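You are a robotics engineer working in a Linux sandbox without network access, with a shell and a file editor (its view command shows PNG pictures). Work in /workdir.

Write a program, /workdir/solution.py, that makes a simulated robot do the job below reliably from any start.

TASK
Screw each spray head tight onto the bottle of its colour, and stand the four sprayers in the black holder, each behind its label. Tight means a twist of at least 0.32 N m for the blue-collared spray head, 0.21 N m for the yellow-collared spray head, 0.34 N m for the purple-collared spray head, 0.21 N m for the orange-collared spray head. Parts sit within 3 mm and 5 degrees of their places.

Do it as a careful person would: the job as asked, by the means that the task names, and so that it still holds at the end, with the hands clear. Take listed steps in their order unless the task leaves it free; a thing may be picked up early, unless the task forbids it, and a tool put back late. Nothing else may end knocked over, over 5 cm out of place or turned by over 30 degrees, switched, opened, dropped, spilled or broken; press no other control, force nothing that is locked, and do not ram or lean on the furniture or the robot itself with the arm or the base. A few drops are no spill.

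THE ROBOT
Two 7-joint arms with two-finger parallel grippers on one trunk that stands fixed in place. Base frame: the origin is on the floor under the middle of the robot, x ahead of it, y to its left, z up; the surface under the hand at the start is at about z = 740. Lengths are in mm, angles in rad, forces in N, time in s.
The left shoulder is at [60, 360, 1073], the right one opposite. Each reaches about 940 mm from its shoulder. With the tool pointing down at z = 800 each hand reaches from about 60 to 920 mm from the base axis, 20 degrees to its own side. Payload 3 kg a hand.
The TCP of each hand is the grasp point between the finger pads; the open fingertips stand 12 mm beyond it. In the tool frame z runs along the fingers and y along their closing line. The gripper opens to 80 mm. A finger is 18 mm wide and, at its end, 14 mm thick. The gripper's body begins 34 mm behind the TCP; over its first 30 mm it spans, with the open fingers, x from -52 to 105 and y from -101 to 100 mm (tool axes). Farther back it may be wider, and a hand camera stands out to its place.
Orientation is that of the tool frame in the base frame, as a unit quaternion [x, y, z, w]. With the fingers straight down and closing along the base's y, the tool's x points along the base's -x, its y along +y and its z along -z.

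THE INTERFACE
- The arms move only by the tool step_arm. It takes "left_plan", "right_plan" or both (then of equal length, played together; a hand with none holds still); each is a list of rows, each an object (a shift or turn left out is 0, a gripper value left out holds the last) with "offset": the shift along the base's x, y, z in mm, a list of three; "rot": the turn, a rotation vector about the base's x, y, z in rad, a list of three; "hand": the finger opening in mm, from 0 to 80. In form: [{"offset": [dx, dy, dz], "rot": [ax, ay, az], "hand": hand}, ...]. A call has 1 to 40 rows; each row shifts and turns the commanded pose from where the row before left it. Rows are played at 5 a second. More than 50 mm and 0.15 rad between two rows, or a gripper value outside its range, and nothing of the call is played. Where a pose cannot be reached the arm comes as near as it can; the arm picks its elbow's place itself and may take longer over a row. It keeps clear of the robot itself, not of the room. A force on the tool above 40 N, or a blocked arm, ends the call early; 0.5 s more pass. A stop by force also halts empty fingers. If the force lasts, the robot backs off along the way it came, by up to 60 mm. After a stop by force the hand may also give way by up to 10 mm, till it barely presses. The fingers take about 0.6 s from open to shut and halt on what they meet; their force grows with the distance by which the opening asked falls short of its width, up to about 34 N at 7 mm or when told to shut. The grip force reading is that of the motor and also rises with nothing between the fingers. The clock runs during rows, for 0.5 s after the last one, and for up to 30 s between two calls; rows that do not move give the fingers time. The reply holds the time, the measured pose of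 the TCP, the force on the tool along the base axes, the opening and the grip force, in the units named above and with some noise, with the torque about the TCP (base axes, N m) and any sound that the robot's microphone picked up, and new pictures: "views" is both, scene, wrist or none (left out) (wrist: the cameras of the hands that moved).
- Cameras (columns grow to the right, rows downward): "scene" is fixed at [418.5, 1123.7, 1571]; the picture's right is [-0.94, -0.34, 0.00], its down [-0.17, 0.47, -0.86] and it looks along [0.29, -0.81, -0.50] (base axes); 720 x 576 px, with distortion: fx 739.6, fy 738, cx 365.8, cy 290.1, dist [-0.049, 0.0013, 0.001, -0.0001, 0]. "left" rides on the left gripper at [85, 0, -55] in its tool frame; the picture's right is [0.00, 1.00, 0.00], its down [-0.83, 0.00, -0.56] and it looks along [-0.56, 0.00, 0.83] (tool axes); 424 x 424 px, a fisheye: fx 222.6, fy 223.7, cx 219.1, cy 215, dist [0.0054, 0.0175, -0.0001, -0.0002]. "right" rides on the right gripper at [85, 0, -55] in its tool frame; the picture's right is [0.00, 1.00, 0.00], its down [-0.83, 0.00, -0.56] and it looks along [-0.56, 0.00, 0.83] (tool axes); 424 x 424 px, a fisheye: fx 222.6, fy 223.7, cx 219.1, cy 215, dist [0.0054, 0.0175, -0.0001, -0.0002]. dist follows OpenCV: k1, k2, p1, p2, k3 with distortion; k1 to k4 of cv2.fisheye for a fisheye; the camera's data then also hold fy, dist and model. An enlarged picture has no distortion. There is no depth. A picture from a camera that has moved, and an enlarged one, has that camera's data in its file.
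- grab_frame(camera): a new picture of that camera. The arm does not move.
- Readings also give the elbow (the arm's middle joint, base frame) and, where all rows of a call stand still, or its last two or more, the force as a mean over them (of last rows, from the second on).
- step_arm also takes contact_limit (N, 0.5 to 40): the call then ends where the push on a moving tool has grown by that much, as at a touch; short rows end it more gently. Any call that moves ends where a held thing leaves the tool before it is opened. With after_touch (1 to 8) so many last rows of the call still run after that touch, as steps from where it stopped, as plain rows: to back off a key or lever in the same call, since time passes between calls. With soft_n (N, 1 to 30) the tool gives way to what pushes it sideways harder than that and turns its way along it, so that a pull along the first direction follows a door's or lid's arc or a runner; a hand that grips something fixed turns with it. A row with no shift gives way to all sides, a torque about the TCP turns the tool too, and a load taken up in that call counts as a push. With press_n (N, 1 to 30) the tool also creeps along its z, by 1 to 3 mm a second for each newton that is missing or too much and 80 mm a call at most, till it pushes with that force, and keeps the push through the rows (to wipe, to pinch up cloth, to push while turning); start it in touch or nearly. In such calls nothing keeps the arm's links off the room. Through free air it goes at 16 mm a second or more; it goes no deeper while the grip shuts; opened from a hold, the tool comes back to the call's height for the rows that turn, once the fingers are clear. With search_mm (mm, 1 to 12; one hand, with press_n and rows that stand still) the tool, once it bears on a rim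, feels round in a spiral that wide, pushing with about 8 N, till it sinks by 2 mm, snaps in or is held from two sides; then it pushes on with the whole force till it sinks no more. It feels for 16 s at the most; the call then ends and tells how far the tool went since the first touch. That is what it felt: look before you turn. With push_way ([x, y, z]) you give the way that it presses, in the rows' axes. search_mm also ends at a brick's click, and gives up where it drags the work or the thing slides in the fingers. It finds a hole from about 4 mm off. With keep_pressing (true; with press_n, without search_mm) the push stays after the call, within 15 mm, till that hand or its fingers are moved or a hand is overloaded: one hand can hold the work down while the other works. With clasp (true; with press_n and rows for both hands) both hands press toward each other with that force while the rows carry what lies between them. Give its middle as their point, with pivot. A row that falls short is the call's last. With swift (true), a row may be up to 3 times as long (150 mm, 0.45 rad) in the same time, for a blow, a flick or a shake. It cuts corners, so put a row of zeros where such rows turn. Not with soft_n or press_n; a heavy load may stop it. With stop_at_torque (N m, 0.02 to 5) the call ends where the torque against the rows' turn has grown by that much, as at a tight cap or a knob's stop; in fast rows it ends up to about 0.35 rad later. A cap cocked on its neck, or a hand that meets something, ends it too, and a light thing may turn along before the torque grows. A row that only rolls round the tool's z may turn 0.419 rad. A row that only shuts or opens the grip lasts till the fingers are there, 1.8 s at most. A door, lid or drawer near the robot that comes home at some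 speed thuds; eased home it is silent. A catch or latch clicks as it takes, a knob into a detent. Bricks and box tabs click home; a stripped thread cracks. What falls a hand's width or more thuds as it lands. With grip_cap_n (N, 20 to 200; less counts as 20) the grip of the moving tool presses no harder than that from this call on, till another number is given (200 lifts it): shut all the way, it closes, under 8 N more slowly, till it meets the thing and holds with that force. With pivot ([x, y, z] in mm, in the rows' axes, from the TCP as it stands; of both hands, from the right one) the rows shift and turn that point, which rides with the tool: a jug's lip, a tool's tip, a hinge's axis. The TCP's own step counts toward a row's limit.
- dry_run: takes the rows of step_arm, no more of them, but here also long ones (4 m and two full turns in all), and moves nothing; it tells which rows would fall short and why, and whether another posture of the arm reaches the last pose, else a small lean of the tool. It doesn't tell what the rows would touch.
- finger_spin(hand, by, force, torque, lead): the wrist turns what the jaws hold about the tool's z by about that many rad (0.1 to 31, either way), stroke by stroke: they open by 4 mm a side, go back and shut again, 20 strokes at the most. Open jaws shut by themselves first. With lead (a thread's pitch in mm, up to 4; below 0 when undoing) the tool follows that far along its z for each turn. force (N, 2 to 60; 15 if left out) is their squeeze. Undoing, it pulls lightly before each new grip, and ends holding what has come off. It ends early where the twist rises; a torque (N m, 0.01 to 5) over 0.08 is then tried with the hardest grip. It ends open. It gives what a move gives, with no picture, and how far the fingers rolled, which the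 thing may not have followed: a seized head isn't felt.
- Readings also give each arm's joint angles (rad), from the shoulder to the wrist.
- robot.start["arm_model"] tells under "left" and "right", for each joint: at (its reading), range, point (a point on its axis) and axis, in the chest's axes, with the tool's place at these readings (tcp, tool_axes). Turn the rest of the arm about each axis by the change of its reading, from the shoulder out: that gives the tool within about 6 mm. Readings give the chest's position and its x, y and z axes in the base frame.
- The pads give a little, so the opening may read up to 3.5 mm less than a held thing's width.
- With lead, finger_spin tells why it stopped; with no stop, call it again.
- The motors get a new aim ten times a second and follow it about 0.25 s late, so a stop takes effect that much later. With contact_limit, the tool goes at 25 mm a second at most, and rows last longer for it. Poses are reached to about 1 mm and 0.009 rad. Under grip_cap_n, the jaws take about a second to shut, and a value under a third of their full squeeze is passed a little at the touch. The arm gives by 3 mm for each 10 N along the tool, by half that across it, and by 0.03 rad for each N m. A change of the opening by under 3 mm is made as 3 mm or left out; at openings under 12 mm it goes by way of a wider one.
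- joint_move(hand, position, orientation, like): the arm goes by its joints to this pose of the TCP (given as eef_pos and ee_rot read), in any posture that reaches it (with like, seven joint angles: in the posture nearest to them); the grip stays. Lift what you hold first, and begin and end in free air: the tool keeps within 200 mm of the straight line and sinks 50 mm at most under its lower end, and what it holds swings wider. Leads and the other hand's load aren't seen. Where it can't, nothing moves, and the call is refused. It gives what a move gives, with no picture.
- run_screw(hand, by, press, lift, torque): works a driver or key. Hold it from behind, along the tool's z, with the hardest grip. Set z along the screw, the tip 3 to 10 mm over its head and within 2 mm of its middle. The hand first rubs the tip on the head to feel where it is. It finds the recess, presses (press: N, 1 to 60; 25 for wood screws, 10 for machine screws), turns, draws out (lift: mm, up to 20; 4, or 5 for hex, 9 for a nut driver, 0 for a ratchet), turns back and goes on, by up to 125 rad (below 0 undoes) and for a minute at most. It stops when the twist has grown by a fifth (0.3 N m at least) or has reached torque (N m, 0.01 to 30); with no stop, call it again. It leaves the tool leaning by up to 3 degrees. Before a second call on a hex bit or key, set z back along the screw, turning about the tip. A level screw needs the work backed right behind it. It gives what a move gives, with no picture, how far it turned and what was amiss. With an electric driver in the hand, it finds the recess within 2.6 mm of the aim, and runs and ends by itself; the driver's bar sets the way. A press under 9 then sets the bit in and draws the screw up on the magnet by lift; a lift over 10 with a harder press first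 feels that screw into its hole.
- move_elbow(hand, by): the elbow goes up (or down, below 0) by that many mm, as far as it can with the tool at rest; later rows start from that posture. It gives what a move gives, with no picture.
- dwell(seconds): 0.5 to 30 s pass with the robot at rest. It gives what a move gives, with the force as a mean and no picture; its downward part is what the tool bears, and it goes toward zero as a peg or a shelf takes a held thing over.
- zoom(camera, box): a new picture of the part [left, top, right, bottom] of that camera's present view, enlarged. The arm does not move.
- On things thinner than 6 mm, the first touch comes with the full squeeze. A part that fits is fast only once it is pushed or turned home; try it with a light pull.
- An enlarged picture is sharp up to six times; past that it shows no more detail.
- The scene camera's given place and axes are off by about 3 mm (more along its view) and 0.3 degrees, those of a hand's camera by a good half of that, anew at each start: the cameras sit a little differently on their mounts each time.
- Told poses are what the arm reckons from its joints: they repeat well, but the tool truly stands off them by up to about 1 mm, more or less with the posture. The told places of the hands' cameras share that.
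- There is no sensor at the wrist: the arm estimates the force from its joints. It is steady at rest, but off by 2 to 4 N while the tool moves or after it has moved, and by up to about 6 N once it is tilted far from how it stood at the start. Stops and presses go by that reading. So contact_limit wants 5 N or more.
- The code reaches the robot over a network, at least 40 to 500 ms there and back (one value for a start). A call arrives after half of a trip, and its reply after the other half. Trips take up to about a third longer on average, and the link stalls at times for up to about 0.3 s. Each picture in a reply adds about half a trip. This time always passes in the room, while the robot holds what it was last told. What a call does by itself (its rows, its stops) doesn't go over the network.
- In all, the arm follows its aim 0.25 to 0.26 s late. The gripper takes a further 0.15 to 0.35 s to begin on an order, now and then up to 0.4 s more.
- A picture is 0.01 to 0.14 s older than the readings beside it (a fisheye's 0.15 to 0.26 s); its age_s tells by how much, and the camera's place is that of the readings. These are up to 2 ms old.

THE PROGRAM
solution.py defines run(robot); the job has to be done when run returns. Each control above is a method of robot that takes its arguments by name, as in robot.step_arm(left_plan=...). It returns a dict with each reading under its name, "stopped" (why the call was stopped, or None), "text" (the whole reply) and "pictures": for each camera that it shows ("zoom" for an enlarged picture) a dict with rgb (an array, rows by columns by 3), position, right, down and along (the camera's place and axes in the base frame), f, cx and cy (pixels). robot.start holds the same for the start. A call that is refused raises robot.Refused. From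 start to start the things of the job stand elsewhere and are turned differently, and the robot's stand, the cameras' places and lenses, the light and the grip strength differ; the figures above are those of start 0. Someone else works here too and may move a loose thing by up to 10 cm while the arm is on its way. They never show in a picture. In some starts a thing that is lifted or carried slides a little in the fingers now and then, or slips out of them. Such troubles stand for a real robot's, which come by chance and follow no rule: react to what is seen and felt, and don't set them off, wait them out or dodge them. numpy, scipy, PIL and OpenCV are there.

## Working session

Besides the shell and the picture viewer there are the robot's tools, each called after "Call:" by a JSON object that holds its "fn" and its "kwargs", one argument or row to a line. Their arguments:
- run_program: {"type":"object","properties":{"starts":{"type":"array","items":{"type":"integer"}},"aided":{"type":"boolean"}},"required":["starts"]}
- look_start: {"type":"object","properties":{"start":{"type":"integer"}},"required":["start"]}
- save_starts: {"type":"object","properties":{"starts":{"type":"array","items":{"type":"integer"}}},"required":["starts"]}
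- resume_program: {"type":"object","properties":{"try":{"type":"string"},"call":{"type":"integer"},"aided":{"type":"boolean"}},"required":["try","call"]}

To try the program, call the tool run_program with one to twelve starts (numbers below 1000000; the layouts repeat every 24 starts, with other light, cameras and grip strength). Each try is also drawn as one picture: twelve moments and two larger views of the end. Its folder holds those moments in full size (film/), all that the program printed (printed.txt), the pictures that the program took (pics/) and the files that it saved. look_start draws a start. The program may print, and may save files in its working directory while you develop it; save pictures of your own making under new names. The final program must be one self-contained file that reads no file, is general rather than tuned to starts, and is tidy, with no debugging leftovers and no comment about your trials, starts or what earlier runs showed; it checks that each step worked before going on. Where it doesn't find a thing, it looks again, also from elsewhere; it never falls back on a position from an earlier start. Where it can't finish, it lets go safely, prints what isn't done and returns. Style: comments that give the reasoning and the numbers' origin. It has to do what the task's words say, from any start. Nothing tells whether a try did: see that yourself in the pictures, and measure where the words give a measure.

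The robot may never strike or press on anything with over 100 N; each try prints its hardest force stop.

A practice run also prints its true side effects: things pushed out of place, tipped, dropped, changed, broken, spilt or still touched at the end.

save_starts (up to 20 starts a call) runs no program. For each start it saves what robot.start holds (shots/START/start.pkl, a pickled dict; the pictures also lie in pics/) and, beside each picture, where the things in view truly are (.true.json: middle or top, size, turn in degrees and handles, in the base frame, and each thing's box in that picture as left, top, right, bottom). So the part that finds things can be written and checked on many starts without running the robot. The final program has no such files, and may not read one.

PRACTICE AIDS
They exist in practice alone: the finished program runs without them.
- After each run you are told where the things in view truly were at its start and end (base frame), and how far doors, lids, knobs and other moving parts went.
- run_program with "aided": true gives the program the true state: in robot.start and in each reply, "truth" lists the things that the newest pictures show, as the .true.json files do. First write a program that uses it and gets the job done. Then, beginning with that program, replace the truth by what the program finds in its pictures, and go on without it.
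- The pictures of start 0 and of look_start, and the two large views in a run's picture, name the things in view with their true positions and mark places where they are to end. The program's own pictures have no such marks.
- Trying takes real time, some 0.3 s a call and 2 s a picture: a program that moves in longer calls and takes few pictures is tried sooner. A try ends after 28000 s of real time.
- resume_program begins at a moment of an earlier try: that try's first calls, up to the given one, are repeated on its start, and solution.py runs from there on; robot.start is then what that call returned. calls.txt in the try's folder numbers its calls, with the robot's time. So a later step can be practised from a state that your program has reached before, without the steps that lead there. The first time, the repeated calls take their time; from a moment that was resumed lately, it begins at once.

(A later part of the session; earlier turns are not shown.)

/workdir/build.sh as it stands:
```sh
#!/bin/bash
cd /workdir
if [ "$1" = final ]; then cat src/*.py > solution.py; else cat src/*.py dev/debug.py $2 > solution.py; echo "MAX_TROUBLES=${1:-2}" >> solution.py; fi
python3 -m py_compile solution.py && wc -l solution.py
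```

```bash
cd /workdir && cat dev/debug.py && cat dev/s.sh && ./build.sh 4
```

```text
# ---- development instrumentation (not part of the final program) ----
import pickle, time, traceback
_LOG = open('trace.txt', 'w'); _S = dict(truth={}, n=0, job=None, views=None, t0=time.time(), troubles=0)
def _p(*a): print(*a, file=_LOG, flush=True)
def _d(T): return 'None' if T is None else f'({T[0,3]:.1f},{T[1,3]:.1f},{T[2,3]-TABLE:.1f}) a{heading(T)/DEG:.0f} l{lean(T)/DEG:.1f}'
def _err(t):
    if t.pose is None or ' ' not in t.name: return ''
    c, kind = t.name.split(); o = ''
    for k, n, m in (('bottle', c + ' bottle', (0, 0, PROFILES[c][-1][0] / 2)), ('head', c + '-collared spray head', (16.7, 0, -28 + getattr(t, 'collar', 0)))):
        tr = _S['truth'].get(n)
        if tr and kind in (k, 'sprayer'): o += f" e{k[0]}{np.round(apply(t.pose, m) - tr['centre'], 1).tolist()} y{tr.get('yaw'):.0f} t{tr.get('tilt')}".replace(', ', ',')
    return o
def _draw(view, things, others):
    im = np.clip(view.rgb[:, :, ::-1] * 190, 0, 255).astype(np.uint8).copy()
    for t in things:
        for tint in {p.tint for p in t.parts}:
            if t.pose is None: continue
            P, N = outline(t, tint, view, others)
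            for u in view.project(P) if len(P) else (): cv2.circle(im, tuple(np.round(u * 16).astype(int)), 10, (0, 255, 0) if tint else (0, 0, 255), -1, cv2.LINE_AA, 4)
    return cv2.resize(im, None, fx=424 / im.shape[0], fy=424 / im.shape[0], interpolation=cv2.INTER_AREA)
_MOVES = []
class _Robot:
    def __init__(s, r): s.r = r; s.start = r.start; s.Refused = r.Refused; s.calls = 0
    def __getattr__(s, n):
        def f(**k):
            r = getattr(s.r, n)(**k); s.calls += 1
            if n in ('step_arm', 'joint_move', 'move_elbow'): _MOVES.append((s.calls, n, k, {a: b for a, b in r.items() if a.startswith(HANDS) or a in ('stopped', 'time_s')}))
            for t in r.get('truth') or []: _S['truth'][t['name']] = t
            if n == 'dry_run':
                if 'fall short' in r['text']: _p('      dry:', r['text'][:230].replace('\n', ' '))
            elif 'left_eef_pos' in r:
                for l in r['text'].split('\n'):
                    if not l.startswith(('left_', 'right_', 'time_s', 'chest', 'pictures', 'right joints allow', 'left joints allow')) and 'changed by as much' not in l: _p('      |', l[:200])
            return r
        return f
def _wrap(cls, name, after=None, before=None):
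    g = getattr(cls, name)
    def f(self, *a, **k):
        if before: before(self, *a, **k)
        t = time.process_time(); r = g(self, *a, **k)
        if after: after(self, r, *a, **k)
        if time.process_time() - t > 8 and name in ('travel', 'choose', 'plan_next'): _p(f'      slow {name} {time.process_time() - t:.0f}s')
        return r
    setattr(cls, name, f)
def _now(): j = _S['job']; return f"[{j.hands.state['time_s']:.0f}s c{j.cell.robot.calls}]"
def _h(hand): h = _S['job'].hands; s = h.state; return f"{hand[0]} {np.round(place(h.pose(hand)) - [0, 0, TABLE], 1).tolist()} w{h.opening(hand)} F{s[hand + '_contact_force']}".replace(', ', ',')
_fit = fit
def fit(doubts, views, others, reach=10.0):
    r = _fit(doubts, views, others, reach); _S['views'] = views; _S['share'] = r; return r
_View = View.__init__
def _vi(s, picture, white, *a): _View(s, picture, white, *a); s.args = (picture, white, *a)
View.__init__ = _vi
def _snap(tag, things):
    cell = _S['job'].cell; _S['n'] += 1; V = _S['views']
    if V:
        cv2.imwrite(f"v{_S['n']:03d}.jpg", np.hstack([_draw(v, things, cell.in_sight()) for v in V]))
        pickle.dump(dict(white={k: v.tolist() for k, v in cell.white.items()}, corr={k: v.tolist() for k, v in cell.corrections.items()}, tight=[t.name for t in cell.loose if getattr(t, 'tight', 0)], views=[v.args for v in V], doubts=[v.doubt for v in V], things=[t.name for t in things], poses={t.name: t.pose for t in cell.in_sight()}, collars={t.name: t.collar for t in cell.loose if hasattr(t, 'collar')}, state={k: v for k, v in cell.hands.state.items() if k not in ('pictures', 'truth')}, truth=dict(_S['truth']), loads={h: l[0].name for h, l in cell.hands.loads.items()}), open(f"v{_S['n']:03d}.pkl", 'wb'))
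    _p(f"   v{_S['n']} c{cell.robot.calls} {tag}", ' | '.join(f"{t.name} {_d(t.pose)} q{_S['share'].get(t, 0):.2f}{_err(t)}" for t in things))
_measure = Handler.measure
def _m(self, hand, things, *a, **k):
    try: _measure(self, hand, things, *a, **k)
    finally: _snap(hand[0], things)
Handler.measure = _m
_wrap(Cell, 'find', lambda s, r, t, v: _snap(f'find {r}', [t]))
_wrap(Cell, 'calibrate', lambda s, r, h: _p('   calib', h, r, s.corrections[h].round(2).tolist(), round(float(list(_S['share'].values())[0]), 2)))
_wrap(Cell, 'find_rack', lambda s, r: _p('   rack', _d(s.rack.pose), 'holder', _d(s.holder.pose), s.labels))
_wrap(Handler, 'close_in', lambda s, r, h, t, g: _p('   grip', t.name, _h(h), f'tilt {180 - lean(s.hands.pose(h)) / DEG:.0f}', s.hands.joints(h).round(1).tolist()))
_wrap(Hands, 'lower', lambda s, r, h, d: _p('   lower', r, _h(h), _d(s.load(h).pose) if s.load(h) else ''))
_wrap(Hands, 'play', lambda s, r, h, rows, **k: 'press_n' in k and _p('   press', len(rows), _h(h), _err(s.load(h)) if s.load(h) else ''))
_wrap(Job, 'twist', lambda s, r: _p(f"      tw {r:.2f} r{s.hands.state['right_ft_torque'][2]} l{s.hands.state['left_ft_torque'][2]} w{s.hands.opening('right')} {s.hands.opening('left')} F{s.hands.state['right_contact_force']}", [t.get('yaw') for n, t in _S['truth'].items() if s.hands.load('right') and s.hands.load('right').colour in n and 'trig' not in n]))
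for _n in ('survey', 'fetch', 'mount', 'screw', 'shelve', 'back_off'): _wrap(Job, _n, before=lambda s, *a, _n=_n: _p(_now(), _n, *[getattr(x, 'name', x) for x in a]))
_wrap(Job, 'shelve', lambda s, r, t: _p(f'   DONE {t.name} off {s.off_centre(t):.2f}'))
_wrap(Job, 'still_centred', lambda s, r, t: _p(f'   FINAL {t.name} off {s.off_centre(t):.2f}'))
_wrap(Cell, 'travel'); _wrap(Handler, 'choose'); _wrap(Job, 'plan_next')
_wrap(Handler, 'transfer', before=lambda s, t, *a: _p(_now(), 'transfer', t.name))
def _ti(s, *a):
    Exception.__init__(s, *a); _S['troubles'] += 1
    _p(_now(), 'TROUBLE', *a, '<', ' '.join(f.name for f in traceback.extract_stack()[-9:-1] if f.name not in ('f', '_m')))
    if _S['troubles'] > MAX_TROUBLES: raise KeyboardInterrupt
Trouble.__init__ = _ti
def run(robot):
    r = _Robot(robot)
    if '_R' in globals(): r.start = dict(r.start, pictures={c: robot.grab_frame(camera=c)['pictures'][c] for c in (*HANDS, 'scene')})
    for t in r.start.get('truth') or []: _S['truth'][t['name']] = t
    _S['job'] = Job(r)
    if '_R' in globals(): _restore(_S['job'])
    try: _main(_S['job']) if '_main' in globals() else _S['job'].run()
    except KeyboardInterrupt: pass
    except Exception: _p(traceback.format_exc()); print('CRASH')
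    pickle.dump(_MOVES, open('moves.pkl', 'wb'))
    _p(_now(), f"end real {time.time() - _S['t0']:.0f}s cpu {time.process_time():.0f}s")
_wrap(Hands, 'unwind', lambda s, r, h: abs(s.joints(h) - _S['j']).max() > 0.01 and _p('   unwind', _h(h), _S['j'].round(1).tolist(), s.joints(h).round(1).tolist()), lambda s, h: _S.update(j=s.joints(h)))
#!/bin/bash
# summary of traces
for r in "$@"; do for d in /workdir/runs/$r*; do echo "== $(basename $d)"; python3 - $d/trace.txt <<'P'
import sys,re
L=open(sys.argv[1]).read().split('\n');o='';st='';n=0
for i,l in enumerate(L):
    m=re.match(r'\[(\d+)s c(\d+)\] (\w+) ?(.*)',l)
    if l.startswith('   lower') and st in('mount','fetch'): n+=1
    if m:
        if st in('mount','fetch') and n: o+=f'(hops{n})'
        st=m[3];n=0
        if st=='TROUBLE': o+=f'\n  !c{m[2]} '+re.sub(r'_run_\w+ |<module> |run ','',m[4])[:150]+' '+(L[i+1][:150].strip() if L[i+1].startswith('   v') else '')+'\n'
        elif st=='end': o+=f' END {m[1]}s c{m[2]} {m[4]}'
        elif st not in('back_off','survey','fetch'): o+=f' {st[:3]}:{m[4][:1]}{m[2]}'
    elif 'DONE' in l or 'FINAL' in l: o+='='+l.split()[-1]
    elif 'find False' in l or 'slow t' in l or 'Error' in l or 'calib' in l and 'False' in l or 'dry:' in l: o+='\n  ?'+l.strip()[:170]+'\n'
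print(re.sub(r'\n+','\n',o))
P
done; done
2146 solution.py
```

Call:
{"fn": "run_program", "kwargs": {
  "starts": [50,63,65,60,51,53,54,57,70,71,61,64],
  "aided": true
}}

```text
start 50: the program ran to its end; ended at 1429 s after 653 calls; force stops 0; side effects: none; picture: runs/029_start50/film.png
truly, at the start (base frame, mm): blue bottle middle [612.0, 102.0, 809.0], turned -108.0 degrees; yellow bottle middle [503.0, -117.0, 811.0], turned -83.0 degrees; purple bottle middle [835.0, 56.0, 809.0], turned -72.0 degrees; orange bottle middle [428.0, 51.0, 811.0], turned -95.0 degrees; blue-collared spray head middle [713.0, -485.0, 839.0], turned -90.0 degrees; yellow-collared spray head middle [503.0, -485.0, 839.0], turned -90.0 degrees; purple-collared spray head middle [574.0, -451.0, 766.0], turned 91.0 degrees; orange-collared spray head middle [643.0, -485.0, 839.0], turned -90.0 degrees; yellow trigger middle [503.0, -457.0, 885.0], turned to -0.0 degrees (shut 0.0, open 20.0); orange trigger middle [643.0, -457.0, 885.0], turned to -0.0 degrees (shut 0.0, open 20.0); blue trigger middle [713.0, -457.0, 885.0], turned to -0.0 degrees (shut 0.0, open 20.0); purple trigger middle [620.0, -479.0, 760.0], turned to -0.0 degrees (shut 0.0, open 20.0)
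truly, at the end (base frame, mm): blue bottle middle [668.0, -36.0, 813.0], turned -135.0 degrees; yellow bottle middle [668.0, -137.0, 815.0], turned 98.0 degrees; purple bottle middle [668.0, -237.0, 813.0], turned -108.0 degrees; orange bottle middle [667.0, -338.0, 815.0], turned -112.0 degrees; blue-collared spray head middle [685.0, -36.0, 843.0], turned 179.0 degrees; yellow-collared spray head middle [685.0, -137.0, 846.0], turned 180.0 degrees; purple-collared spray head middle [685.0, -237.0, 843.0], turned 179.0 degrees; orange-collared spray head middle [685.0, -338.0, 846.0], turned 180.0 degrees; orange trigger middle [713.0, -338.0, 892.0], turned to -0.0 degrees (shut 0.0, open 20.0); blue trigger middle [713.0, -36.0, 889.0], turned to -0.0 degrees (shut 0.0, open 20.0); yellow trigger middle [714.0, -138.0, 892.0], turned to -0.0 degrees (shut 0.0, open 20.0); purple trigger middle [714.0, -237.0, 889.0], turned to -0.0 degrees (shut 0.0, open 20.0)
truly, parts that move: yellow trigger turns from 0 (shut) to 20 (open) degrees: -0 at the start, -0 to -0 on the way, -0 at the end; orange trigger turns from 0 (shut) to 20 (open) degrees: -0 at the start, -0 to -0 on the way, -0 at the end; blue trigger turns from 0 (shut) to 20 (open) degrees: -0 at the start, -0 to -0 on the way, -0 at the end; purple trigger turns from 0 (shut) to 20 (open) degrees: -0 at the start, -0 to -0 on the way, -0 at the end
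Looking again: the orange bottle is not where it was

start 63: the program ran to its end; ended at 1130 s after 638 calls; force stops 0; side effects: none; picture: runs/029_start63/film.png
truly, at the start (base frame, mm): blue bottle middle [701.0, 296.0, 809.0], turned -90.0 degrees; yellow bottle middle [633.0, 68.0, 811.0], turned -87.0 degrees; purple bottle middle [932.0, 145.0, 809.0], turned -16.0 degrees; orange bottle middle [573.0, 300.0, 811.0], turned -117.0 degrees; blue-collared spray head middle [813.0, -285.0, 839.0], turned -90.0 degrees; yellow-collared spray head middle [603.0, -285.0, 839.0], turned -90.0 degrees; purple-collared spray head middle [673.0, -285.0, 839.0], turned -90.0 degrees; orange-collared spray head middle [743.0, -285.0, 839.0], turned -90.0 degrees; yellow trigger middle [603.0, -257.0, 885.0], turned to -0.0 degrees (shut 0.0, open 20.0); purple trigger middle [673.0, -257.0, 885.0], turned to -0.0 degrees (shut 0.0, open 20.0); orange trigger middle [743.0, -257.0, 885.0], turned to -0.0 degrees (shut 0.0, open 20.0); blue trigger middle [813.0, -257.0, 885.0], turned to -0.0 degrees (shut 0.0, open 20.0)
truly, at the end (base frame, mm): blue bottle middle [768.0, 163.0, 813.0], turned -118.0 degrees; yellow bottle middle [768.0, 63.0, 815.0], turned -112.0 degrees; purple bottle middle [769.0, -37.0, 813.0], turned -39.0 degrees; orange bottle middle [768.0, -139.0, 815.0], turned -147.0 degrees; blue-collared spray head middle [785.0, 163.0, 843.0], turned 179.0 degrees; yellow-collared spray head middle [785.0, 63.0, 846.0], turned -180.0 degrees; purple-collared spray head middle [786.0, -37.0, 843.0], turned -180.0 degrees; orange-collared spray head middle [786.0, -139.0, 846.0], turned 179.0 degrees; orange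 trigger middle [814.0, -139.0, 892.0], turned to -0.0 degrees (shut 0.0, open 20.0); blue trigger middle [813.0, 162.0, 889.0], turned to -0.0 degrees (shut 0.0, open 20.0); yellow trigger middle [813.0, 63.0, 892.0], turned to -0.0 degrees (shut 0.0, open 20.0); purple trigger middle [815.0, -37.0, 889.0], turned to -0.0 degrees (shut 0.0, open 20.0)
truly, parts that move: yellow trigger turns from 0 (shut) to 20 (open) degrees: -0 at the start, -0 to -0 on the way, -0 at the end; purple trigger turns from 0 (shut) to 20 (open) degrees: -0 at the start, -0 to -0 on the way, -0 at the end; orange trigger turns from 0 (shut) to 20 (open) degrees: -0 at the start, -0 to -0 on the way, -0 at the end; blue trigger turns from 0 (shut) to 20 (open) degrees: -0 at the start, -0 to -0 on the way, -0 at the end

start 65: the program ran to its end; ended at 1096 s after 660 calls; force stops 0; side effects: none; picture: runs/029_start65/film.png
truly, at the start (base frame, mm): blue bottle middle [706.0, 341.0, 809.0], turned -89.0 degrees; yellow bottle middle [568.0, 79.0, 811.0], turned 40.0 degrees; purple bottle middle [933.0, 265.0, 809.0], turned -64.0 degrees; orange bottle middle [547.0, 309.0, 811.0], turned 159.0 degrees; blue-collared spray head middle [813.0, -235.0, 839.0], turned -90.0 degrees; yellow-collared spray head middle [603.0, -235.0, 839.0], turned -90.0 degrees; purple-collared spray head middle [673.0, -235.0, 839.0], turned -90.0 degrees; orange-collared spray head middle [743.0, -235.0, 839.0], turned -90.0 degrees; yellow trigger middle [603.0, -207.0, 885.0], turned to -0.0 degrees (shut 0.0, open 20.0); purple trigger middle [673.0, -207.0, 885.0], turned to -0.0 degrees (shut 0.0, open 20.0); orange trigger middle [743.0, -207.0, 885.0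], turned to -0.0 degrees (shut 0.0, open 20.0); blue trigger middle [813.0, -207.0, 885.0], turned to -0.0 degrees (shut 0.0, open 20.0); lane divider middle [648.0, -525.0, 775.0], turned -90.0 degrees
truly, at the end (base frame, mm): blue bottle middle [768.0, 214.0, 813.0], turned -126.0 degrees; yellow bottle middle [769.0, 113.0, 815.0], turned 40.0 degrees; purple bottle middle [769.0, 13.0, 813.0], turned -157.0 degrees; orange bottle middle [768.0, -87.0, 815.0], turned 118.0 degrees; blue-collared spray head middle [785.0, 214.0, 843.0], turned -180.0 degrees; yellow-collared spray head middle [786.0, 113.0, 846.0], turned -180.0 degrees; purple-collared spray head middle [786.0, 14.0, 843.0], turned -179.0 degrees; orange-collared spray head middle [785.0, -87.0, 846.0], turned 179.0 degrees; orange trigger middle [814.0, -87.0, 892.0], turned to -0.0 degrees (shut 0.0, open 20.0); blue trigger middle [814.0, 214.0, 889.0], turned to -0.0 degrees (shut 0.0, open 20.0); yellow trigger middle [814.0, 113.0, 892.0], turned to -0.0 degrees (shut 0.0, open 20.0); purple trigger middle [814.0, 14.0, 889.0], turned to -0.0 degrees (shut 0.0, open 20.0)
truly, parts that move: yellow trigger turns from 0 (shut) to 20 (open) degrees: -0 at the start, -0 to -0 on the way, -0 at the end; purple trigger turns from 0 (shut) to 20 (open) degrees: -0 at the start, -0 to -0 on the way, -0 at the end; orange trigger turns from 0 (shut) to 20 (open) degrees: -0 at the start, -0 to -0 on the way, -0 at the end; blue trigger turns from 0 (shut) to 20 (open) degrees: -0 at the start, -0 to -0 on the way, -0 at the end

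start 60: the program ran to its end; ended at 1229 s after 697 calls; force stops 0; side effects: none; picture: runs/029_start60/film.png
truly, at the start (base frame, mm): blue bottle middle [605.0, -6.0, 809.0], turned -176.0 degrees; yellow bottle middle [528.0, -214.0, 811.0], turned -109.0 degrees; purple bottle middle [836.0, -39.0, 809.0], turned -74.0 degrees; orange bottle middle [476.0, 8.0, 811.0], turned -94.0 degrees; blue-collared spray head middle [732.0, -579.0, 764.0], turned 146.0 degrees; yellow-collared spray head middle [503.0, -585.0, 839.0], turned -90.0 degrees; purple-collared spray head middle [573.0, -585.0, 839.0], turned -90.0 degrees; orange-collared spray head middle [643.0, -585.0, 839.0], turned -90.0 degrees; yellow trigger middle [503.0, -557.0, 885.0], turned to -0.0 degrees (shut 0.0, open 20.0); purple trigger middle [573.0, -557.0, 885.0], turned to -0.0 degrees (shut 0.0, open 20.0); orange trigger middle [643.0, -557.0, 885.0], turned to -0.0 degrees (shut 0.0, open 20.0)
truly, at the end (base frame, mm): blue bottle middle [668.0, -138.0, 813.0], turned 83.0 degrees; yellow bottle middle [668.0, -237.0, 815.0], turned 73.0 degrees; purple bottle middle [669.0, -338.0, 813.0], turned 47.0 degrees; orange bottle middle [668.0, -439.0, 815.0], turned 50.0 degrees; blue-collared spray head middle [685.0, -138.0, 843.0], turned 179.0 degrees; yellow-collared spray head middle [685.0, -237.0, 846.0], turned 180.0 degrees; purple-collared spray head middle [686.0, -338.0, 843.0], turned -179.0 degrees; orange-collared spray head middle [685.0, -439.0, 846.0], turned -180.0 degrees; orange trigger middle [714.0, -439.0, 892.0], turned to -0.0 degrees (shut 0.0, open 20.0); blue trigger middle [713.0, -138.0, 889.0], turned to -0.0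 degrees (shut 0.0, open 20.0); yellow trigger middle [713.0, -237.0, 892.0], turned to -0.0 degrees (shut 0.0, open 20.0); purple trigger middle [714.0, -337.0, 889.0], turned to -0.0 degrees (shut 0.0, open 20.0)
truly, parts that move: yellow trigger turns from 0 (shut) to 20 (open) degrees: -0 at the start, -0 to -0 on the way, -0 at the end; purple trigger turns from 0 (shut) to 20 (open) degrees: -0 at the start, -0 to -0 on the way, -0 at the end; orange trigger turns from 0 (shut) to 20 (open) degrees: -0 at the start, -0 to -0 on the way, -0 at the end; blue trigger turns from 0 (shut) to 20 (open) degrees: -0 at the start, -0 to -0 on the way, -0 at the end

start 51: the program ran to its end; ended at 1406 s after 661 calls; force stops 0; side effects: none; picture: runs/029_start51/film.png
truly, at the start (base frame, mm): blue bottle middle [714.0, 294.0, 809.0], turned -97.0 degrees; yellow bottle middle [543.0, 99.0, 811.0], turned -127.0 degrees; purple bottle middle [937.0, 274.0, 809.0], turned -45.0 degrees; orange bottle middle [593.0, 265.0, 811.0], turned 175.0 degrees; blue-collared spray head middle [813.0, -285.0, 839.0], turned -90.0 degrees; yellow-collared spray head middle [603.0, -285.0, 839.0], turned -90.0 degrees; purple-collared spray head middle [673.0, -285.0, 839.0], turned -90.0 degrees; orange-collared spray head middle [743.0, -285.0, 839.0], turned -90.0 degrees; purple trigger middle [673.0, -257.0, 885.0], turned to -0.0 degrees (shut 0.0, open 20.0); yellow trigger middle [603.0, -257.0, 885.0], turned to -0.0 degrees (shut 0.0, open 20.0); orange trigger middle [743.0, -257.0, 885.0], turned to -0.0 degrees (shut 0.0, open 20.0); blue trigger middle [813.0, -257.0, 885.0], turned to -0.0 degrees (shut 0.0, open 20.0)
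truly, at the end (base frame, mm): blue bottle middle [768.0, 164.0, 813.0], turned -148.0 degrees; yellow bottle middle [769.0, 63.0, 815.0], turned -149.0 degrees; purple bottle middle [768.0, -38.0, 813.0], turned -70.0 degrees; orange bottle middle [767.0, -137.0, 815.0], turned 135.0 degrees; blue-collared spray head middle [785.0, 164.0, 843.0], turned 180.0 degrees; yellow-collared spray head middle [786.0, 64.0, 846.0], turned -179.0 degrees; purple-collared spray head middle [785.0, -37.0, 843.0], turned -179.0 degrees; orange-collared spray head middle [784.0, -137.0, 846.0], turned 179.0 degrees; orange trigger middle [813.0, -137.0, 892.0], turned to -0.0 degrees (shut 0.0, open 20.0); blue trigger middle [814.0, 163.0, 889.0], turned to -0.0 degrees (shut 0.0, open 20.0); yellow trigger middle [815.0, 64.0, 892.0], turned to -0.0 degrees (shut 0.0, open 20.0); purple trigger middle [814.0, -37.0, 889.0], turned to -0.0 degrees (shut 0.0, open 20.0)
truly, parts that move: purple trigger turns from 0 (shut) to 20 (open) degrees: -0 at the start, -0 to -0 on the way, -0 at the end; yellow trigger turns from 0 (shut) to 20 (open) degrees: -0 at the start, -0 to -0 on the way, -0 at the end; orange trigger turns from 0 (shut) to 20 (open) degrees: -0 at the start, -0 to -0 on the way, -0 at the end; blue trigger turns from 0 (shut) to 20 (open) degrees: -0 at the start, -0 to -0 on the way, -0 at the end

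start 53: the program ran to its end; ended at 1115 s after 662 calls; force stops 0; side effects: none; picture: runs/029_start53/film.png
truly, at the start (base frame, mm): blue bottle middle [703.0, 307.0, 809.0], turned -92.0 degrees; yellow bottle middle [612.0, 28.0, 811.0], turned 72.0 degrees; purple bottle middle [931.0, 196.0, 809.0], turned -117.0 degrees; orange bottle middle [582.0, 195.0, 811.0], turned -66.0 degrees; blue-collared spray head middle [813.0, -285.0, 839.0], turned -90.0 degrees; yellow-collared spray head middle [603.0, -285.0, 839.0], turned -90.0 degrees; purple-collared spray head middle [673.0, -285.0, 839.0], turned -90.0 degrees; orange-collared spray head middle [743.0, -285.0, 839.0], turned -90.0 degrees; yellow trigger middle [603.0, -257.0, 885.0], turned to -0.0 degrees (shut 0.0, open 20.0); purple trigger middle [673.0, -257.0, 885.0], turned to -0.0 degrees (shut 0.0, open 20.0); orange trigger middle [743.0, -257.0, 885.0], turned to -0.0 degrees (shut 0.0, open 20.0); blue trigger middle [813.0, -257.0, 885.0], turned to -0.0 degrees (shut 0.0, open 20.0); lane divider middle [648.0, -575.0, 775.0], turned -90.0 degrees
truly, at the end (base frame, mm): blue bottle middle [767.0, 163.0, 813.0], turned -137.0 degrees; yellow bottle middle [768.0, 62.0, 815.0], turned 55.0 degrees; purple bottle middle [768.0, -37.0, 813.0], turned 104.0 degrees; orange bottle middle [768.0, -138.0, 815.0], turned -87.0 degrees; blue-collared spray head middle [784.0, 163.0, 843.0], turned 180.0 degrees; yellow-collared spray head middle [785.0, 62.0, 846.0], turned -180.0 degrees; purple-collared spray head middle [785.0, -37.0, 843.0], turned -179.0 degrees; orange-collared spray head middle [785.0, -138.0, 846.0], turned 180.0 degrees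; orange trigger middle [814.0, -138.0, 892.0], turned to -0.0 degrees (shut 0.0, open 20.0); blue trigger middle [813.0, 162.0, 889.0], turned to -0.0 degrees (shut 0.0, open 20.0); yellow trigger middle [813.0, 62.0, 892.0], turned to -0.0 degrees (shut 0.0, open 20.0); purple trigger middle [814.0, -36.0, 889.0], turned to -0.0 degrees (shut 0.0, open 20.0)
truly, parts that move: yellow trigger turns from 0 (shut) to 20 (open) degrees: -0 at the start, -0 to -0 on the way, -0 at the end; purple trigger turns from 0 (shut) to 20 (open) degrees: -0 at the start, -0 to -0 on the way, -0 at the end; orange trigger turns from 0 (shut) to 20 (open) degrees: -0 at the start, -0 to -0 on the way, -0 at the end; blue trigger turns from 0 (shut) to 20 (open) degrees: -0 at the start, -0 to -0 on the way, -0 at the end

start 54: the program ran to its end; ended at 1200 s after 702 calls; force stops 0; side effects: none; picture: runs/029_start54/film.png
truly, at the start (base frame, mm): blue bottle middle [617.0, 81.0, 809.0], turned -81.0 degrees; yellow bottle middle [482.0, -30.0, 811.0], turned -97.0 degrees; purple bottle middle [834.0, 55.0, 809.0], turned -53.0 degrees; orange bottle middle [475.0, 104.0, 811.0], turned -23.0 degrees; blue-collared spray head middle [713.0, -485.0, 839.0], turned -90.0 degrees; yellow-collared spray head middle [503.0, -485.0, 839.0], turned -90.0 degrees; purple-collared spray head middle [573.0, -485.0, 839.0], turned -90.0 degrees; orange-collared spray head middle [643.0, -485.0, 839.0], turned -90.0 degrees; yellow trigger middle [503.0, -457.0, 885.0], turned to -0.0 degrees (shut 0.0, open 20.0); purple trigger middle [573.0, -457.0, 885.0], turned to -0.0 degrees (shut 0.0, open 20.0); orange trigger middle [643.0, -457.0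, 885.0], turned to -0.0 degrees (shut 0.0, open 20.0); blue trigger middle [713.0, -457.0, 885.0], turned to -0.0 degrees (shut 0.0, open 20.0)
truly, at the end (base frame, mm): blue bottle middle [667.0, -37.0, 813.0], turned -120.0 degrees; yellow bottle middle [668.0, -138.0, 815.0], turned 71.0 degrees; purple bottle middle [667.0, -237.0, 813.0], turned 65.0 degrees; orange bottle middle [667.0, -338.0, 815.0], turned 129.0 degrees; blue-collared spray head middle [684.0, -37.0, 843.0], turned 180.0 degrees; yellow-collared spray head middle [685.0, -138.0, 846.0], turned 180.0 degrees; purple-collared spray head middle [685.0, -237.0, 843.0], turned 180.0 degrees; orange-collared spray head middle [684.0, -338.0, 846.0], turned 180.0 degrees; orange trigger middle [712.0, -338.0, 892.0], turned to -0.0 degrees (shut 0.0, open 20.0); blue trigger middle [713.0, -37.0, 889.0], turned to -0.0 degrees (shut 0.0, open 20.0); yellow trigger middle [713.0, -138.0, 892.0], turned to -0.0 degrees (shut 0.0, open 20.0); purple trigger middle [713.0, -237.0, 889.0], turned to -0.0 degrees (shut 0.0, open 20.0)
truly, parts that move: yellow trigger turns from 0 (shut) to 20 (open) degrees: -0 at the start, -0 to -0 on the way, -0 at the end; purple trigger turns from 0 (shut) to 20 (open) degrees: -0 at the start, -0 to -0 on the way, -0 at the end; orange trigger turns from 0 (shut) to 20 (open) degrees: -0 at the start, -0 to -0 on the way, -0 at the end; blue trigger turns from 0 (shut) to 20 (open) degrees: -0 at the start, -0 to -0 on the way, -0 at the end
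Looking again: the blue head slipped out of the right hand

start 57: the program ran to its end; ended at 1176 s after 722 calls; force stops 0; side effects: none; picture: runs/029_start57/film.png
truly, at the start (base frame, mm): blue bottle middle [706.0, 348.0, 809.0], turned -84.0 degrees; yellow bottle middle [617.0, 137.0, 811.0], turned -100.0 degrees; purple bottle middle [864.0, 338.0, 809.0], turned -80.0 degrees; orange bottle middle [554.0, 348.0, 811.0], turned -34.0 degrees; blue-collared spray head middle [813.0, -235.0, 839.0], turned -90.0 degrees; yellow-collared spray head middle [603.0, -235.0, 839.0], turned -90.0 degrees; purple-collared spray head middle [673.0, -235.0, 839.0], turned -90.0 degrees; orange-collared spray head middle [743.0, -235.0, 839.0], turned -90.0 degrees; yellow trigger middle [603.0, -207.0, 885.0], turned to -0.0 degrees (shut 0.0, open 20.0); purple trigger middle [673.0, -207.0, 885.0], turned to -0.0 degrees (shut 0.0, open 20.0); orange trigger middle [743.0, -207.0, 885.0], turned to -0.0 degrees (shut 0.0, open 20.0); blue trigger middle [813.0, -207.0, 885.0], turned to -0.0 degrees (shut 0.0, open 20.0)
truly, at the end (base frame, mm): blue bottle middle [769.0, 214.0, 813.0], turned -118.0 degrees; yellow bottle middle [768.0, 112.0, 815.0], turned -119.0 degrees; purple bottle middle [768.0, 13.0, 813.0], turned -111.0 degrees; orange bottle middle [767.0, -88.0, 815.0], turned -82.0 degrees; blue-collared spray head middle [786.0, 214.0, 843.0], turned 180.0 degrees; yellow-collared spray head middle [785.0, 112.0, 846.0], turned -179.0 degrees; purple-collared spray head middle [785.0, 13.0, 843.0], turned -180.0 degrees; orange-collared spray head middle [785.0, -88.0, 846.0], turned 179.0 degrees; orange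 trigger middle [813.0, -88.0, 892.0], turned to -0.0 degrees (shut 0.0, open 20.0); blue trigger middle [814.0, 214.0, 889.0], turned to -0.0 degrees (shut 0.0, open 20.0); yellow trigger middle [813.0, 113.0, 892.0], turned to -0.0 degrees (shut 0.0, open 20.0); purple trigger middle [814.0, 13.0, 889.0], turned to -0.0 degrees (shut 0.0, open 20.0)
truly, parts that move: yellow trigger turns from 0 (shut) to 20 (open) degrees: -0 at the start, -0 to -0 on the way, -0 at the end; purple trigger turns from 0 (shut) to 20 (open) degrees: -0 at the start, -0 to -0 on the way, -0 at the end; orange trigger turns from 0 (shut) to 20 (open) degrees: -0 at the start, -0 to -0 on the way, -0 at the end; blue trigger turns from 0 (shut) to 20 (open) degrees: -0 at the start, -0 to -0 on the way, -0 at the end
Looking again: the blue head slipped out of the right hand
Looking again: the purple head slipped out of the right hand

start 70: the program ran to its end; ended at 1156 s after 678 calls; force stops 0; side effects: none; picture: runs/029_start70/film.png
truly, at the start (base frame, mm): blue bottle middle [711.0, 388.0, 809.0], turned -86.0 degrees; yellow bottle middle [558.0, 224.0, 811.0], turned -101.0 degrees; purple bottle middle [908.0, 261.0, 809.0], turned -136.0 degrees; orange bottle middle [596.0, 343.0, 811.0], turned -78.0 degrees; blue-collared spray head middle [813.0, -185.0, 839.0], turned -90.0 degrees; yellow-collared spray head middle [603.0, -185.0, 839.0], turned -90.0 degrees; purple-collared spray head middle [673.0, -185.0, 839.0], turned -90.0 degrees; orange-collared spray head middle [743.0, -185.0, 839.0], turned -90.0 degrees; yellow trigger middle [603.0, -157.0, 885.0], turned to -0.0 degrees (shut 0.0, open 20.0); purple trigger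 middle [673.0, -157.0, 885.0], turned to -0.0 degrees (shut 0.0, open 20.0); orange trigger middle [743.0, -157.0, 885.0], turned to -0.0 degrees (shut 0.0, open 20.0); blue trigger middle [813.0, -157.0, 885.0], turned to -0.0 degrees (shut 0.0, open 20.0); lane divider middle [648.0, -475.0, 775.0], turned -90.0 degrees
truly, at the end (base frame, mm): blue bottle middle [767.0, 262.0, 813.0], turned -105.0 degrees; yellow bottle middle [768.0, 163.0, 815.0], turned -126.0 degrees; purple bottle middle [768.0, 63.0, 813.0], turned 95.0 degrees; orange bottle middle [768.0, -37.0, 815.0], turned -111.0 degrees; blue-collared spray head middle [784.0, 262.0, 843.0], turned -179.0 degrees; yellow-collared spray head middle [785.0, 163.0, 846.0], turned -179.0 degrees; purple-collared spray head middle [785.0, 63.0, 843.0], turned -180.0 degrees; orange-collared spray head middle [786.0, -37.0, 846.0], turned -179.0 degrees; orange trigger middle [814.0, -37.0, 892.0], turned to -0.0 degrees (shut 0.0, open 20.0); blue trigger middle [813.0, 262.0, 889.0], turned to -0.0 degrees (shut 0.0, open 20.0); yellow trigger middle [814.0, 164.0, 892.0], turned to -0.0 degrees (shut 0.0, open 20.0); purple trigger middle [813.0, 63.0, 889.0], turned to -0.0 degrees (shut 0.0, open 20.0)
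truly, parts that move: yellow trigger turns from 0 (shut) to 20 (open) degrees: -0 at the start, -0 to -0 on the way, -0 at the end; purple trigger turns from 0 (shut) to 20 (open) degrees: -0 at the start, -0 to -0 on the way, -0 at the end; orange trigger turns from 0 (shut) to 20 (open) degrees: -0 at the start, -0 to -0 on the way, -0 at the end; blue trigger turns from 0 (shut) to 20 (open) degrees: -0 at the start, -0 to -0 on the way, -0 at the end

start 71: the program ran to its end; ended at 1291 s after 684 calls; force stops 0; side effects: none; picture: runs/029_start71/film.png
truly, at the start (base frame, mm): blue bottle middle [707.0, 383.0, 809.0], turned 176.0 degrees; yellow bottle middle [642.0, 268.0, 811.0], turned -107.0 degrees; purple bottle middle [837.0, 394.0, 809.0], turned -91.0 degrees; orange bottle middle [579.0, 383.0, 811.0], turned -97.0 degrees; blue-collared spray head middle [813.0, -185.0, 839.0], turned -90.0 degrees; yellow-collared spray head middle [603.0, -185.0, 839.0], turned -90.0 degrees; purple-collared spray head middle [673.0, -185.0, 839.0], turned -90.0 degrees; orange-collared spray head middle [743.0, -185.0, 839.0], turned -90.0 degrees; yellow trigger middle [603.0, -157.0, 885.0], turned to -0.0 degrees (shut 0.0, open 20.0); purple trigger middle [673.0, -157.0, 885.0], turned to -0.0 degrees (shut 0.0, open 20.0); orange trigger middle [743.0, -157.0, 885.0], turned to -0.0 degrees (shut 0.0, open 20.0); blue trigger middle [813.0, -157.0, 885.0], turned to -0.0 degrees (shut 0.0, open 20.0)
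truly, at the end (base frame, mm): blue bottle middle [767.0, 263.0, 813.0], turned 127.0 degrees; yellow bottle middle [768.0, 162.0, 815.0], turned -121.0 degrees; purple bottle middle [768.0, 62.0, 813.0], turned -134.0 degrees; orange bottle middle [768.0, -37.0, 815.0], turned -125.0 degrees; blue-collared spray head middle [784.0, 263.0, 843.0], turned -179.0 degrees; yellow-collared spray head middle [785.0, 163.0, 846.0], turned -179.0 degrees; purple-collared spray head middle [786.0, 63.0, 843.0], turned -179.0 degrees; orange-collared spray head middle [785.0, -37.0, 846.0], turned -179.0 degrees; orange trigger middle [814.0, -37.0, 892.0], turned to -0.0 degrees (shut 0.0, open 20.0); blue trigger middle [813.0, 264.0, 889.0], turned to -0.0 degrees (shut 0.0, open 20.0); yellow trigger middle [814.0, 163.0, 892.0], turned to -0.0 degrees (shut 0.0, open 20.0); purple trigger middle [814.0, 63.0, 889.0], turned to -0.0 degrees (shut 0.0, open 20.0)
truly, parts that move: yellow trigger turns from 0 (shut) to 20 (open) degrees: -0 at the start, -0 to -0 on the way, -0 at the end; purple trigger turns from 0 (shut) to 20 (open) degrees: -0 at the start, -0 to -0 on the way, -0 at the end; orange trigger turns from 0 (shut) to 20 (open) degrees: -0 at the start, -0 to -0 on the way, -0 at the end; blue trigger turns from 0 (shut) to 20 (open) degrees: -0 at the start, -0 to -0 on the way, -0 at the end
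Looking again: the orange bottle is not where it was

start 61: the program ran to its end; ended at 1169 s after 639 calls; force stops 0; side effects: none; picture: runs/029_start61/film.png
truly, at the start (base frame, mm): blue bottle middle [715.0, 295.0, 809.0], turned -81.0 degrees; yellow bottle middle [605.0, 177.0, 811.0], turned -102.0 degrees; purple bottle middle [861.0, 273.0, 809.0], turned -117.0 degrees; orange bottle middle [545.0, 290.0, 811.0], turned -93.0 degrees; blue-collared spray head middle [813.0, -285.0, 839.0], turned -90.0 degrees; yellow-collared spray head middle [603.0, -285.0, 839.0], turned -90.0 degrees; purple-collared spray head middle [673.0, -285.0, 839.0], turned -90.0 degrees; orange-collared spray head middle [743.0, -285.0, 839.0], turned -90.0 degrees; yellow trigger middle [603.0, -257.0, 885.0], turned to -0.0 degrees (shut 0.0, open 20.0); purple trigger middle [673.0, -257.0, 885.0], turned to -0.0 degrees (shut 0.0, open 20.0); orange trigger middle [743.0, -257.0, 885.0], turned to -0.0 degrees (shut 0.0, open 20.0); blue trigger middle [813.0, -257.0, 885.0], turned to -0.0 degrees (shut 0.0, open 20.0); lane divider middle [648.0, -575.0, 775.0], turned -90.0 degrees; price ticket middle [593.0, -635.0, 767.0], turned -90.0 degrees
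truly, at the end (base frame, mm): blue bottle middle [767.0, 163.0, 813.0], turned -111.0 degrees; yellow bottle middle [768.0, 63.0, 815.0], turned -137.0 degrees; purple bottle middle [768.0, -37.0, 813.0], turned -171.0 degrees; orange bottle middle [768.0, -138.0, 815.0], turned -135.0 degrees; blue-collared spray head middle [785.0, 163.0, 843.0], turned 180.0 degrees; yellow-collared spray head middle [785.0, 63.0, 846.0], turned -180.0 degrees; purple-collared spray head middle [785.0, -37.0, 843.0], turned -179.0 degrees; orange-collared spray head middle [786.0, -138.0, 846.0], turned 180.0 degrees; orange trigger middle [814.0, -138.0, 892.0], turned to -0.0 degrees (shut 0.0, open 20.0); blue trigger middle [813.0, 163.0, 889.0], turned to -0.0 degrees (shut 0.0, open 20.0); yellow trigger middle [813.0, 63.0, 892.0], turned to -0.0 degrees (shut 0.0, open 20.0); purple trigger middle [813.0, -36.0, 889.0], turned to -0.0 degrees (shut 0.0, open 20.0)
truly, parts that move: yellow trigger turns from 0 (shut) to 20 (open) degrees: -0 at the start, -0 to -0 on the way, -0 at the end; purple trigger turns from 0 (shut) to 20 (open) degrees: -0 at the start, -0 to -0 on the way, -0 at the end; orange trigger turns from 0 (shut) to 20 (open) degrees: -0 at the start, -0 to -0 on the way, -0 at the end; blue trigger turns from 0 (shut) to 20 (open) degrees: -0 at the start, -0 to -0 on the way, -0 at the end

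start 64: the program ran to its end; ended at 1204 s after 671 calls; force stops 0; side effects: none; picture: runs/029_start64/film.png
truly, at the start (base frame, mm): blue bottle middle [715.0, 297.0, 809.0], turned -96.0 degrees; yellow bottle middle [581.0, 135.0, 811.0], turned -92.0 degrees; purple bottle middle [888.0, 287.0, 809.0], turned -64.0 degrees; orange bottle middle [545.0, 283.0, 811.0], turned 91.0 degrees; blue-collared spray head middle [813.0, -285.0, 839.0], turned -90.0 degrees; yellow-collared spray head middle [603.0, -285.0, 839.0], turned -90.0 degrees; purple-collared spray head middle [673.0, -285.0, 839.0], turned -90.0 degrees; orange-collared spray head middle [743.0, -285.0, 839.0], turned -90.0 degrees; yellow trigger middle [603.0, -257.0, 885.0], turned to -0.0 degrees (shut 0.0, open 20.0); purple trigger middle [673.0, -257.0, 885.0], turned to -0.0 degrees (shut 0.0, open 20.0); orange trigger middle [743.0, -257.0, 885.0], turned to -0.0 degrees (shut 0.0, open 20.0); blue trigger middle [813.0, -257.0, 885.0], turned to -0.0 degrees (shut 0.0, open 20.0)
truly, at the end (base frame, mm): blue bottle middle [768.0, 163.0, 813.0], turned -123.0 degrees; yellow bottle middle [768.0, 63.0, 815.0], turned -120.0 degrees; purple bottle middle [768.0, -36.0, 813.0], turned -113.0 degrees; orange bottle middle [768.0, -137.0, 815.0], turned 59.0 degrees; blue-collared spray head middle [785.0, 163.0, 843.0], turned -180.0 degrees; yellow-collared spray head middle [785.0, 63.0, 846.0], turned -179.0 degrees; purple-collared spray head middle [785.0, -35.0, 843.0], turned -179.0 degrees; orange-collared spray head middle [785.0, -138.0, 846.0], turned 180.0 degrees; orange trigger middle [814.0, -138.0, 892.0], turned to -0.0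 degrees (shut 0.0, open 20.0); blue trigger middle [814.0, 163.0, 889.0], turned to -0.0 degrees (shut 0.0, open 20.0); yellow trigger middle [813.0, 64.0, 892.0], turned to -0.0 degrees (shut 0.0, open 20.0); purple trigger middle [813.0, -35.0, 889.0], turned to -0.0 degrees (shut 0.0, open 20.0)
truly, parts that move: yellow trigger turns from 0 (shut) to 20 (open) degrees: -0 at the start, -0 to -0 on the way, -0 at the end; purple trigger turns from 0 (shut) to 20 (open) degrees: -0 at the start, -0 to -0 on the way, -0 at the end; orange trigger turns from 0 (shut) to 20 (open) degrees: -0 at the start, -0 to -0 on the way, -0 at the end; blue trigger turns from 0 (shut) to 20 (open) degrees: -0 at the start, -0 to -0 on the way, -0 at the end
```

```bash
cd /workdir && dev/s.sh 029
```

```text
== 029_start50
 tra:y32 mou:y52(hops1) scr:y80 she:y136=0.52 tra:b175 mou:b193(hops1) scr:b220 she:b274=1.43 tra:o324
  !c332 the orange bottle is not where it was < transfer take close_in measure v40 c332 l orange bottle (428.3,50.7,-0.0) a-169 l0.0 q0.00 eb[-71.7,-40.3,0.2] y-95 t0
 tra:o343 mou:o361(hops1) scr:o386 tra:p438 she:o460=0.82 tra:p506 mou:p524(hops1) scr:p554 she:p608=0.71=1.66=0.40=0.96=0.95 END 1418s c653 real 1547s cpu 97s
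== 029_start51
 tra:y32 mou:y50(hops1) scr:y78 she:y127=1.44 tra:o170 mou:o190(hops2) scr:o221 she:o296=1.40 tra:b334 mou:b353(hops1) scr:b378 she:b447=1.13 tra:p488 mou:p509(hops1) scr:p535 she:p612=0.98=1.42=1.57=0.68=0.81 END 1396s c661 real 1493s cpu 64s
== 029_start53
 tra:y32 mou:y51(hops2) scr:y83 she:y132=0.73 tra:o183 mou:o204(hops1) scr:o229 she:o303=0.28 tra:p338 mou:p359(hops1) scr:p385 she:p452=0.45 tra:b498 mou:b517(hops1) scr:b542 she:b610=0.95=0.96=0.93=1.19=0.49 END 1111s c662 real 1220s cpu 66s
== 029_start54
 tra:y33 mou:y52(hops3) scr:y93 she:y150=1.07 tra:b188 mou:b209
  !c219 the blue head slipped out of the right hand < mount fetch lift_out move follow play 
 mou:b232(hops1) scr:b262 she:b331=0.68 tra:o378 mou:o396(hops4) scr:o443 she:o502=1.07 tra:p548 mou:p569(hops1) scr:p596 she:p658=0.85=0.65=0.82=0.60=0.65 END 1195s c702 real 1332s cpu 70s
== 029_start57
 tra:y34 mou:y52(hops1) scr:y78 she:y126=0.49 tra:o177 mou:o197(hops1) scr:o225 she:o292=0.86 tra:b345 mou:b364
  !c374 the blue head slipped out of the right hand < mount fetch lift_out move follow play 
 mou:b387(hops1) scr:b417 she:b484=1.48 tra:p531 mou:p550
  !c560 the purple head slipped out of the right hand < mount fetch lift_out move follow play 
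 mou:p573(hops1) scr:p600 she:p674=0.71=1.75=0.42=1.43=0.34 END 1173s c722 real 1296s cpu 72s
== 029_start60
 tra:y32 mou:y52(hops1) scr:y80 she:y136=1.14 tra:b185 mou:b204 tra:b204
  ?slow travel 9s
 scr:b269 she:b328=0.56 tra:o367 mou:o387(hops2) scr:o424 she:o484=1.08 tra:p526 mou:p548(hops1) scr:p577 she:p635=0.56=0.60=0.30=0.59=1.42 END 1225s c697 real 1371s cpu 96s
== 029_start61
 tra:y32 mou:y52(hops1) scr:y78 she:y128=0.56 tra:o167 mou:o185(hops1) scr:o212 she:o281=0.51 tra:b317 mou:b336(hops1) scr:b363 she:b436=0.72 tra:p475 mou:p494(hops1) scr:p520 she:p592=0.54=0.51=0.49=0.36=0.36 END 1163s c639 real 1261s cpu 64s
== 029_start63
 tra:y32 mou:y52(hops1) scr:y78 she:y129=1.11 tra:o167 mou:o186(hops1) scr:o211 she:o279=1.01 tra:p313 mou:p332(hops2) scr:p365 she:p438=1.10 tra:b477 mou:b496(hops1) scr:b521 she:b587=1.11=0.62=0.70=1.47=1.12 END 1124s c638 real 1226s cpu 64s
== 029_start64
 tra:y37 mou:y57(hops1) scr:y83 she:y132=0.30 tra:o178 mou:o196(hops2) scr:o227 she:o297=0.20 tra:b337 mou:b356(hops3) scr:b395 she:b468=0.67 tra:p506 mou:p528(hops1) scr:p554 she:p625=0.46=0.65=0.43=1.37=0.50 END 1198s c671 real 1312s cpu 68s
== 029_start65
 mou:y32(hops1) scr:y59 she:y111=0.76 tra:o153 mou:o173(hops2) scr:o204 she:o276=0.79 tra:p319 mou:p339(hops1) scr:p366 she:p443=0.88 tra:b486 mou:b505(hops2) scr:b536 she:b607=1.16=1.67=0.88=1.45=0.83 END 1092s c660 real 1223s cpu 64s
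== 029_start70
 tra:y32 mou:y51(hops1) scr:y77 she:y131=0.75 tra:o177 mou:o195(hops1) scr:o220 she:o290=0.80 tra:p328 mou:p347(hops3) scr:p386 she:p456=1.29 tra:b495 mou:b515(hops1) scr:b545 she:b615=1.41=0.77=0.84=0.36=1.10 END 1152s c678 real 1284s cpu 65s
== 029_start71
 tra:y32 mou:y52(hops1) scr:y78 she:y131=0.93 tra:o168
  !c188 the orange bottle is not where it was < transfer set_down measure v26 c188 l orange bottle (594.6,21.5,-0.7) a150 l0.1 q0.07 eb[-9.4,95.5,-0.5] y-119 t0
 tra:o200 mou:o218(hops1) scr:o246 she:o313=0.56 tra:b360 mou:b378(hops1) scr:b407 she:b477=1.46 tra:p516 mou:p535(hops1) scr:p563 she:p635=0.81=0.92=0.67=1.09=0.76 END 1284s c684 real 1401s cpu 70s
```

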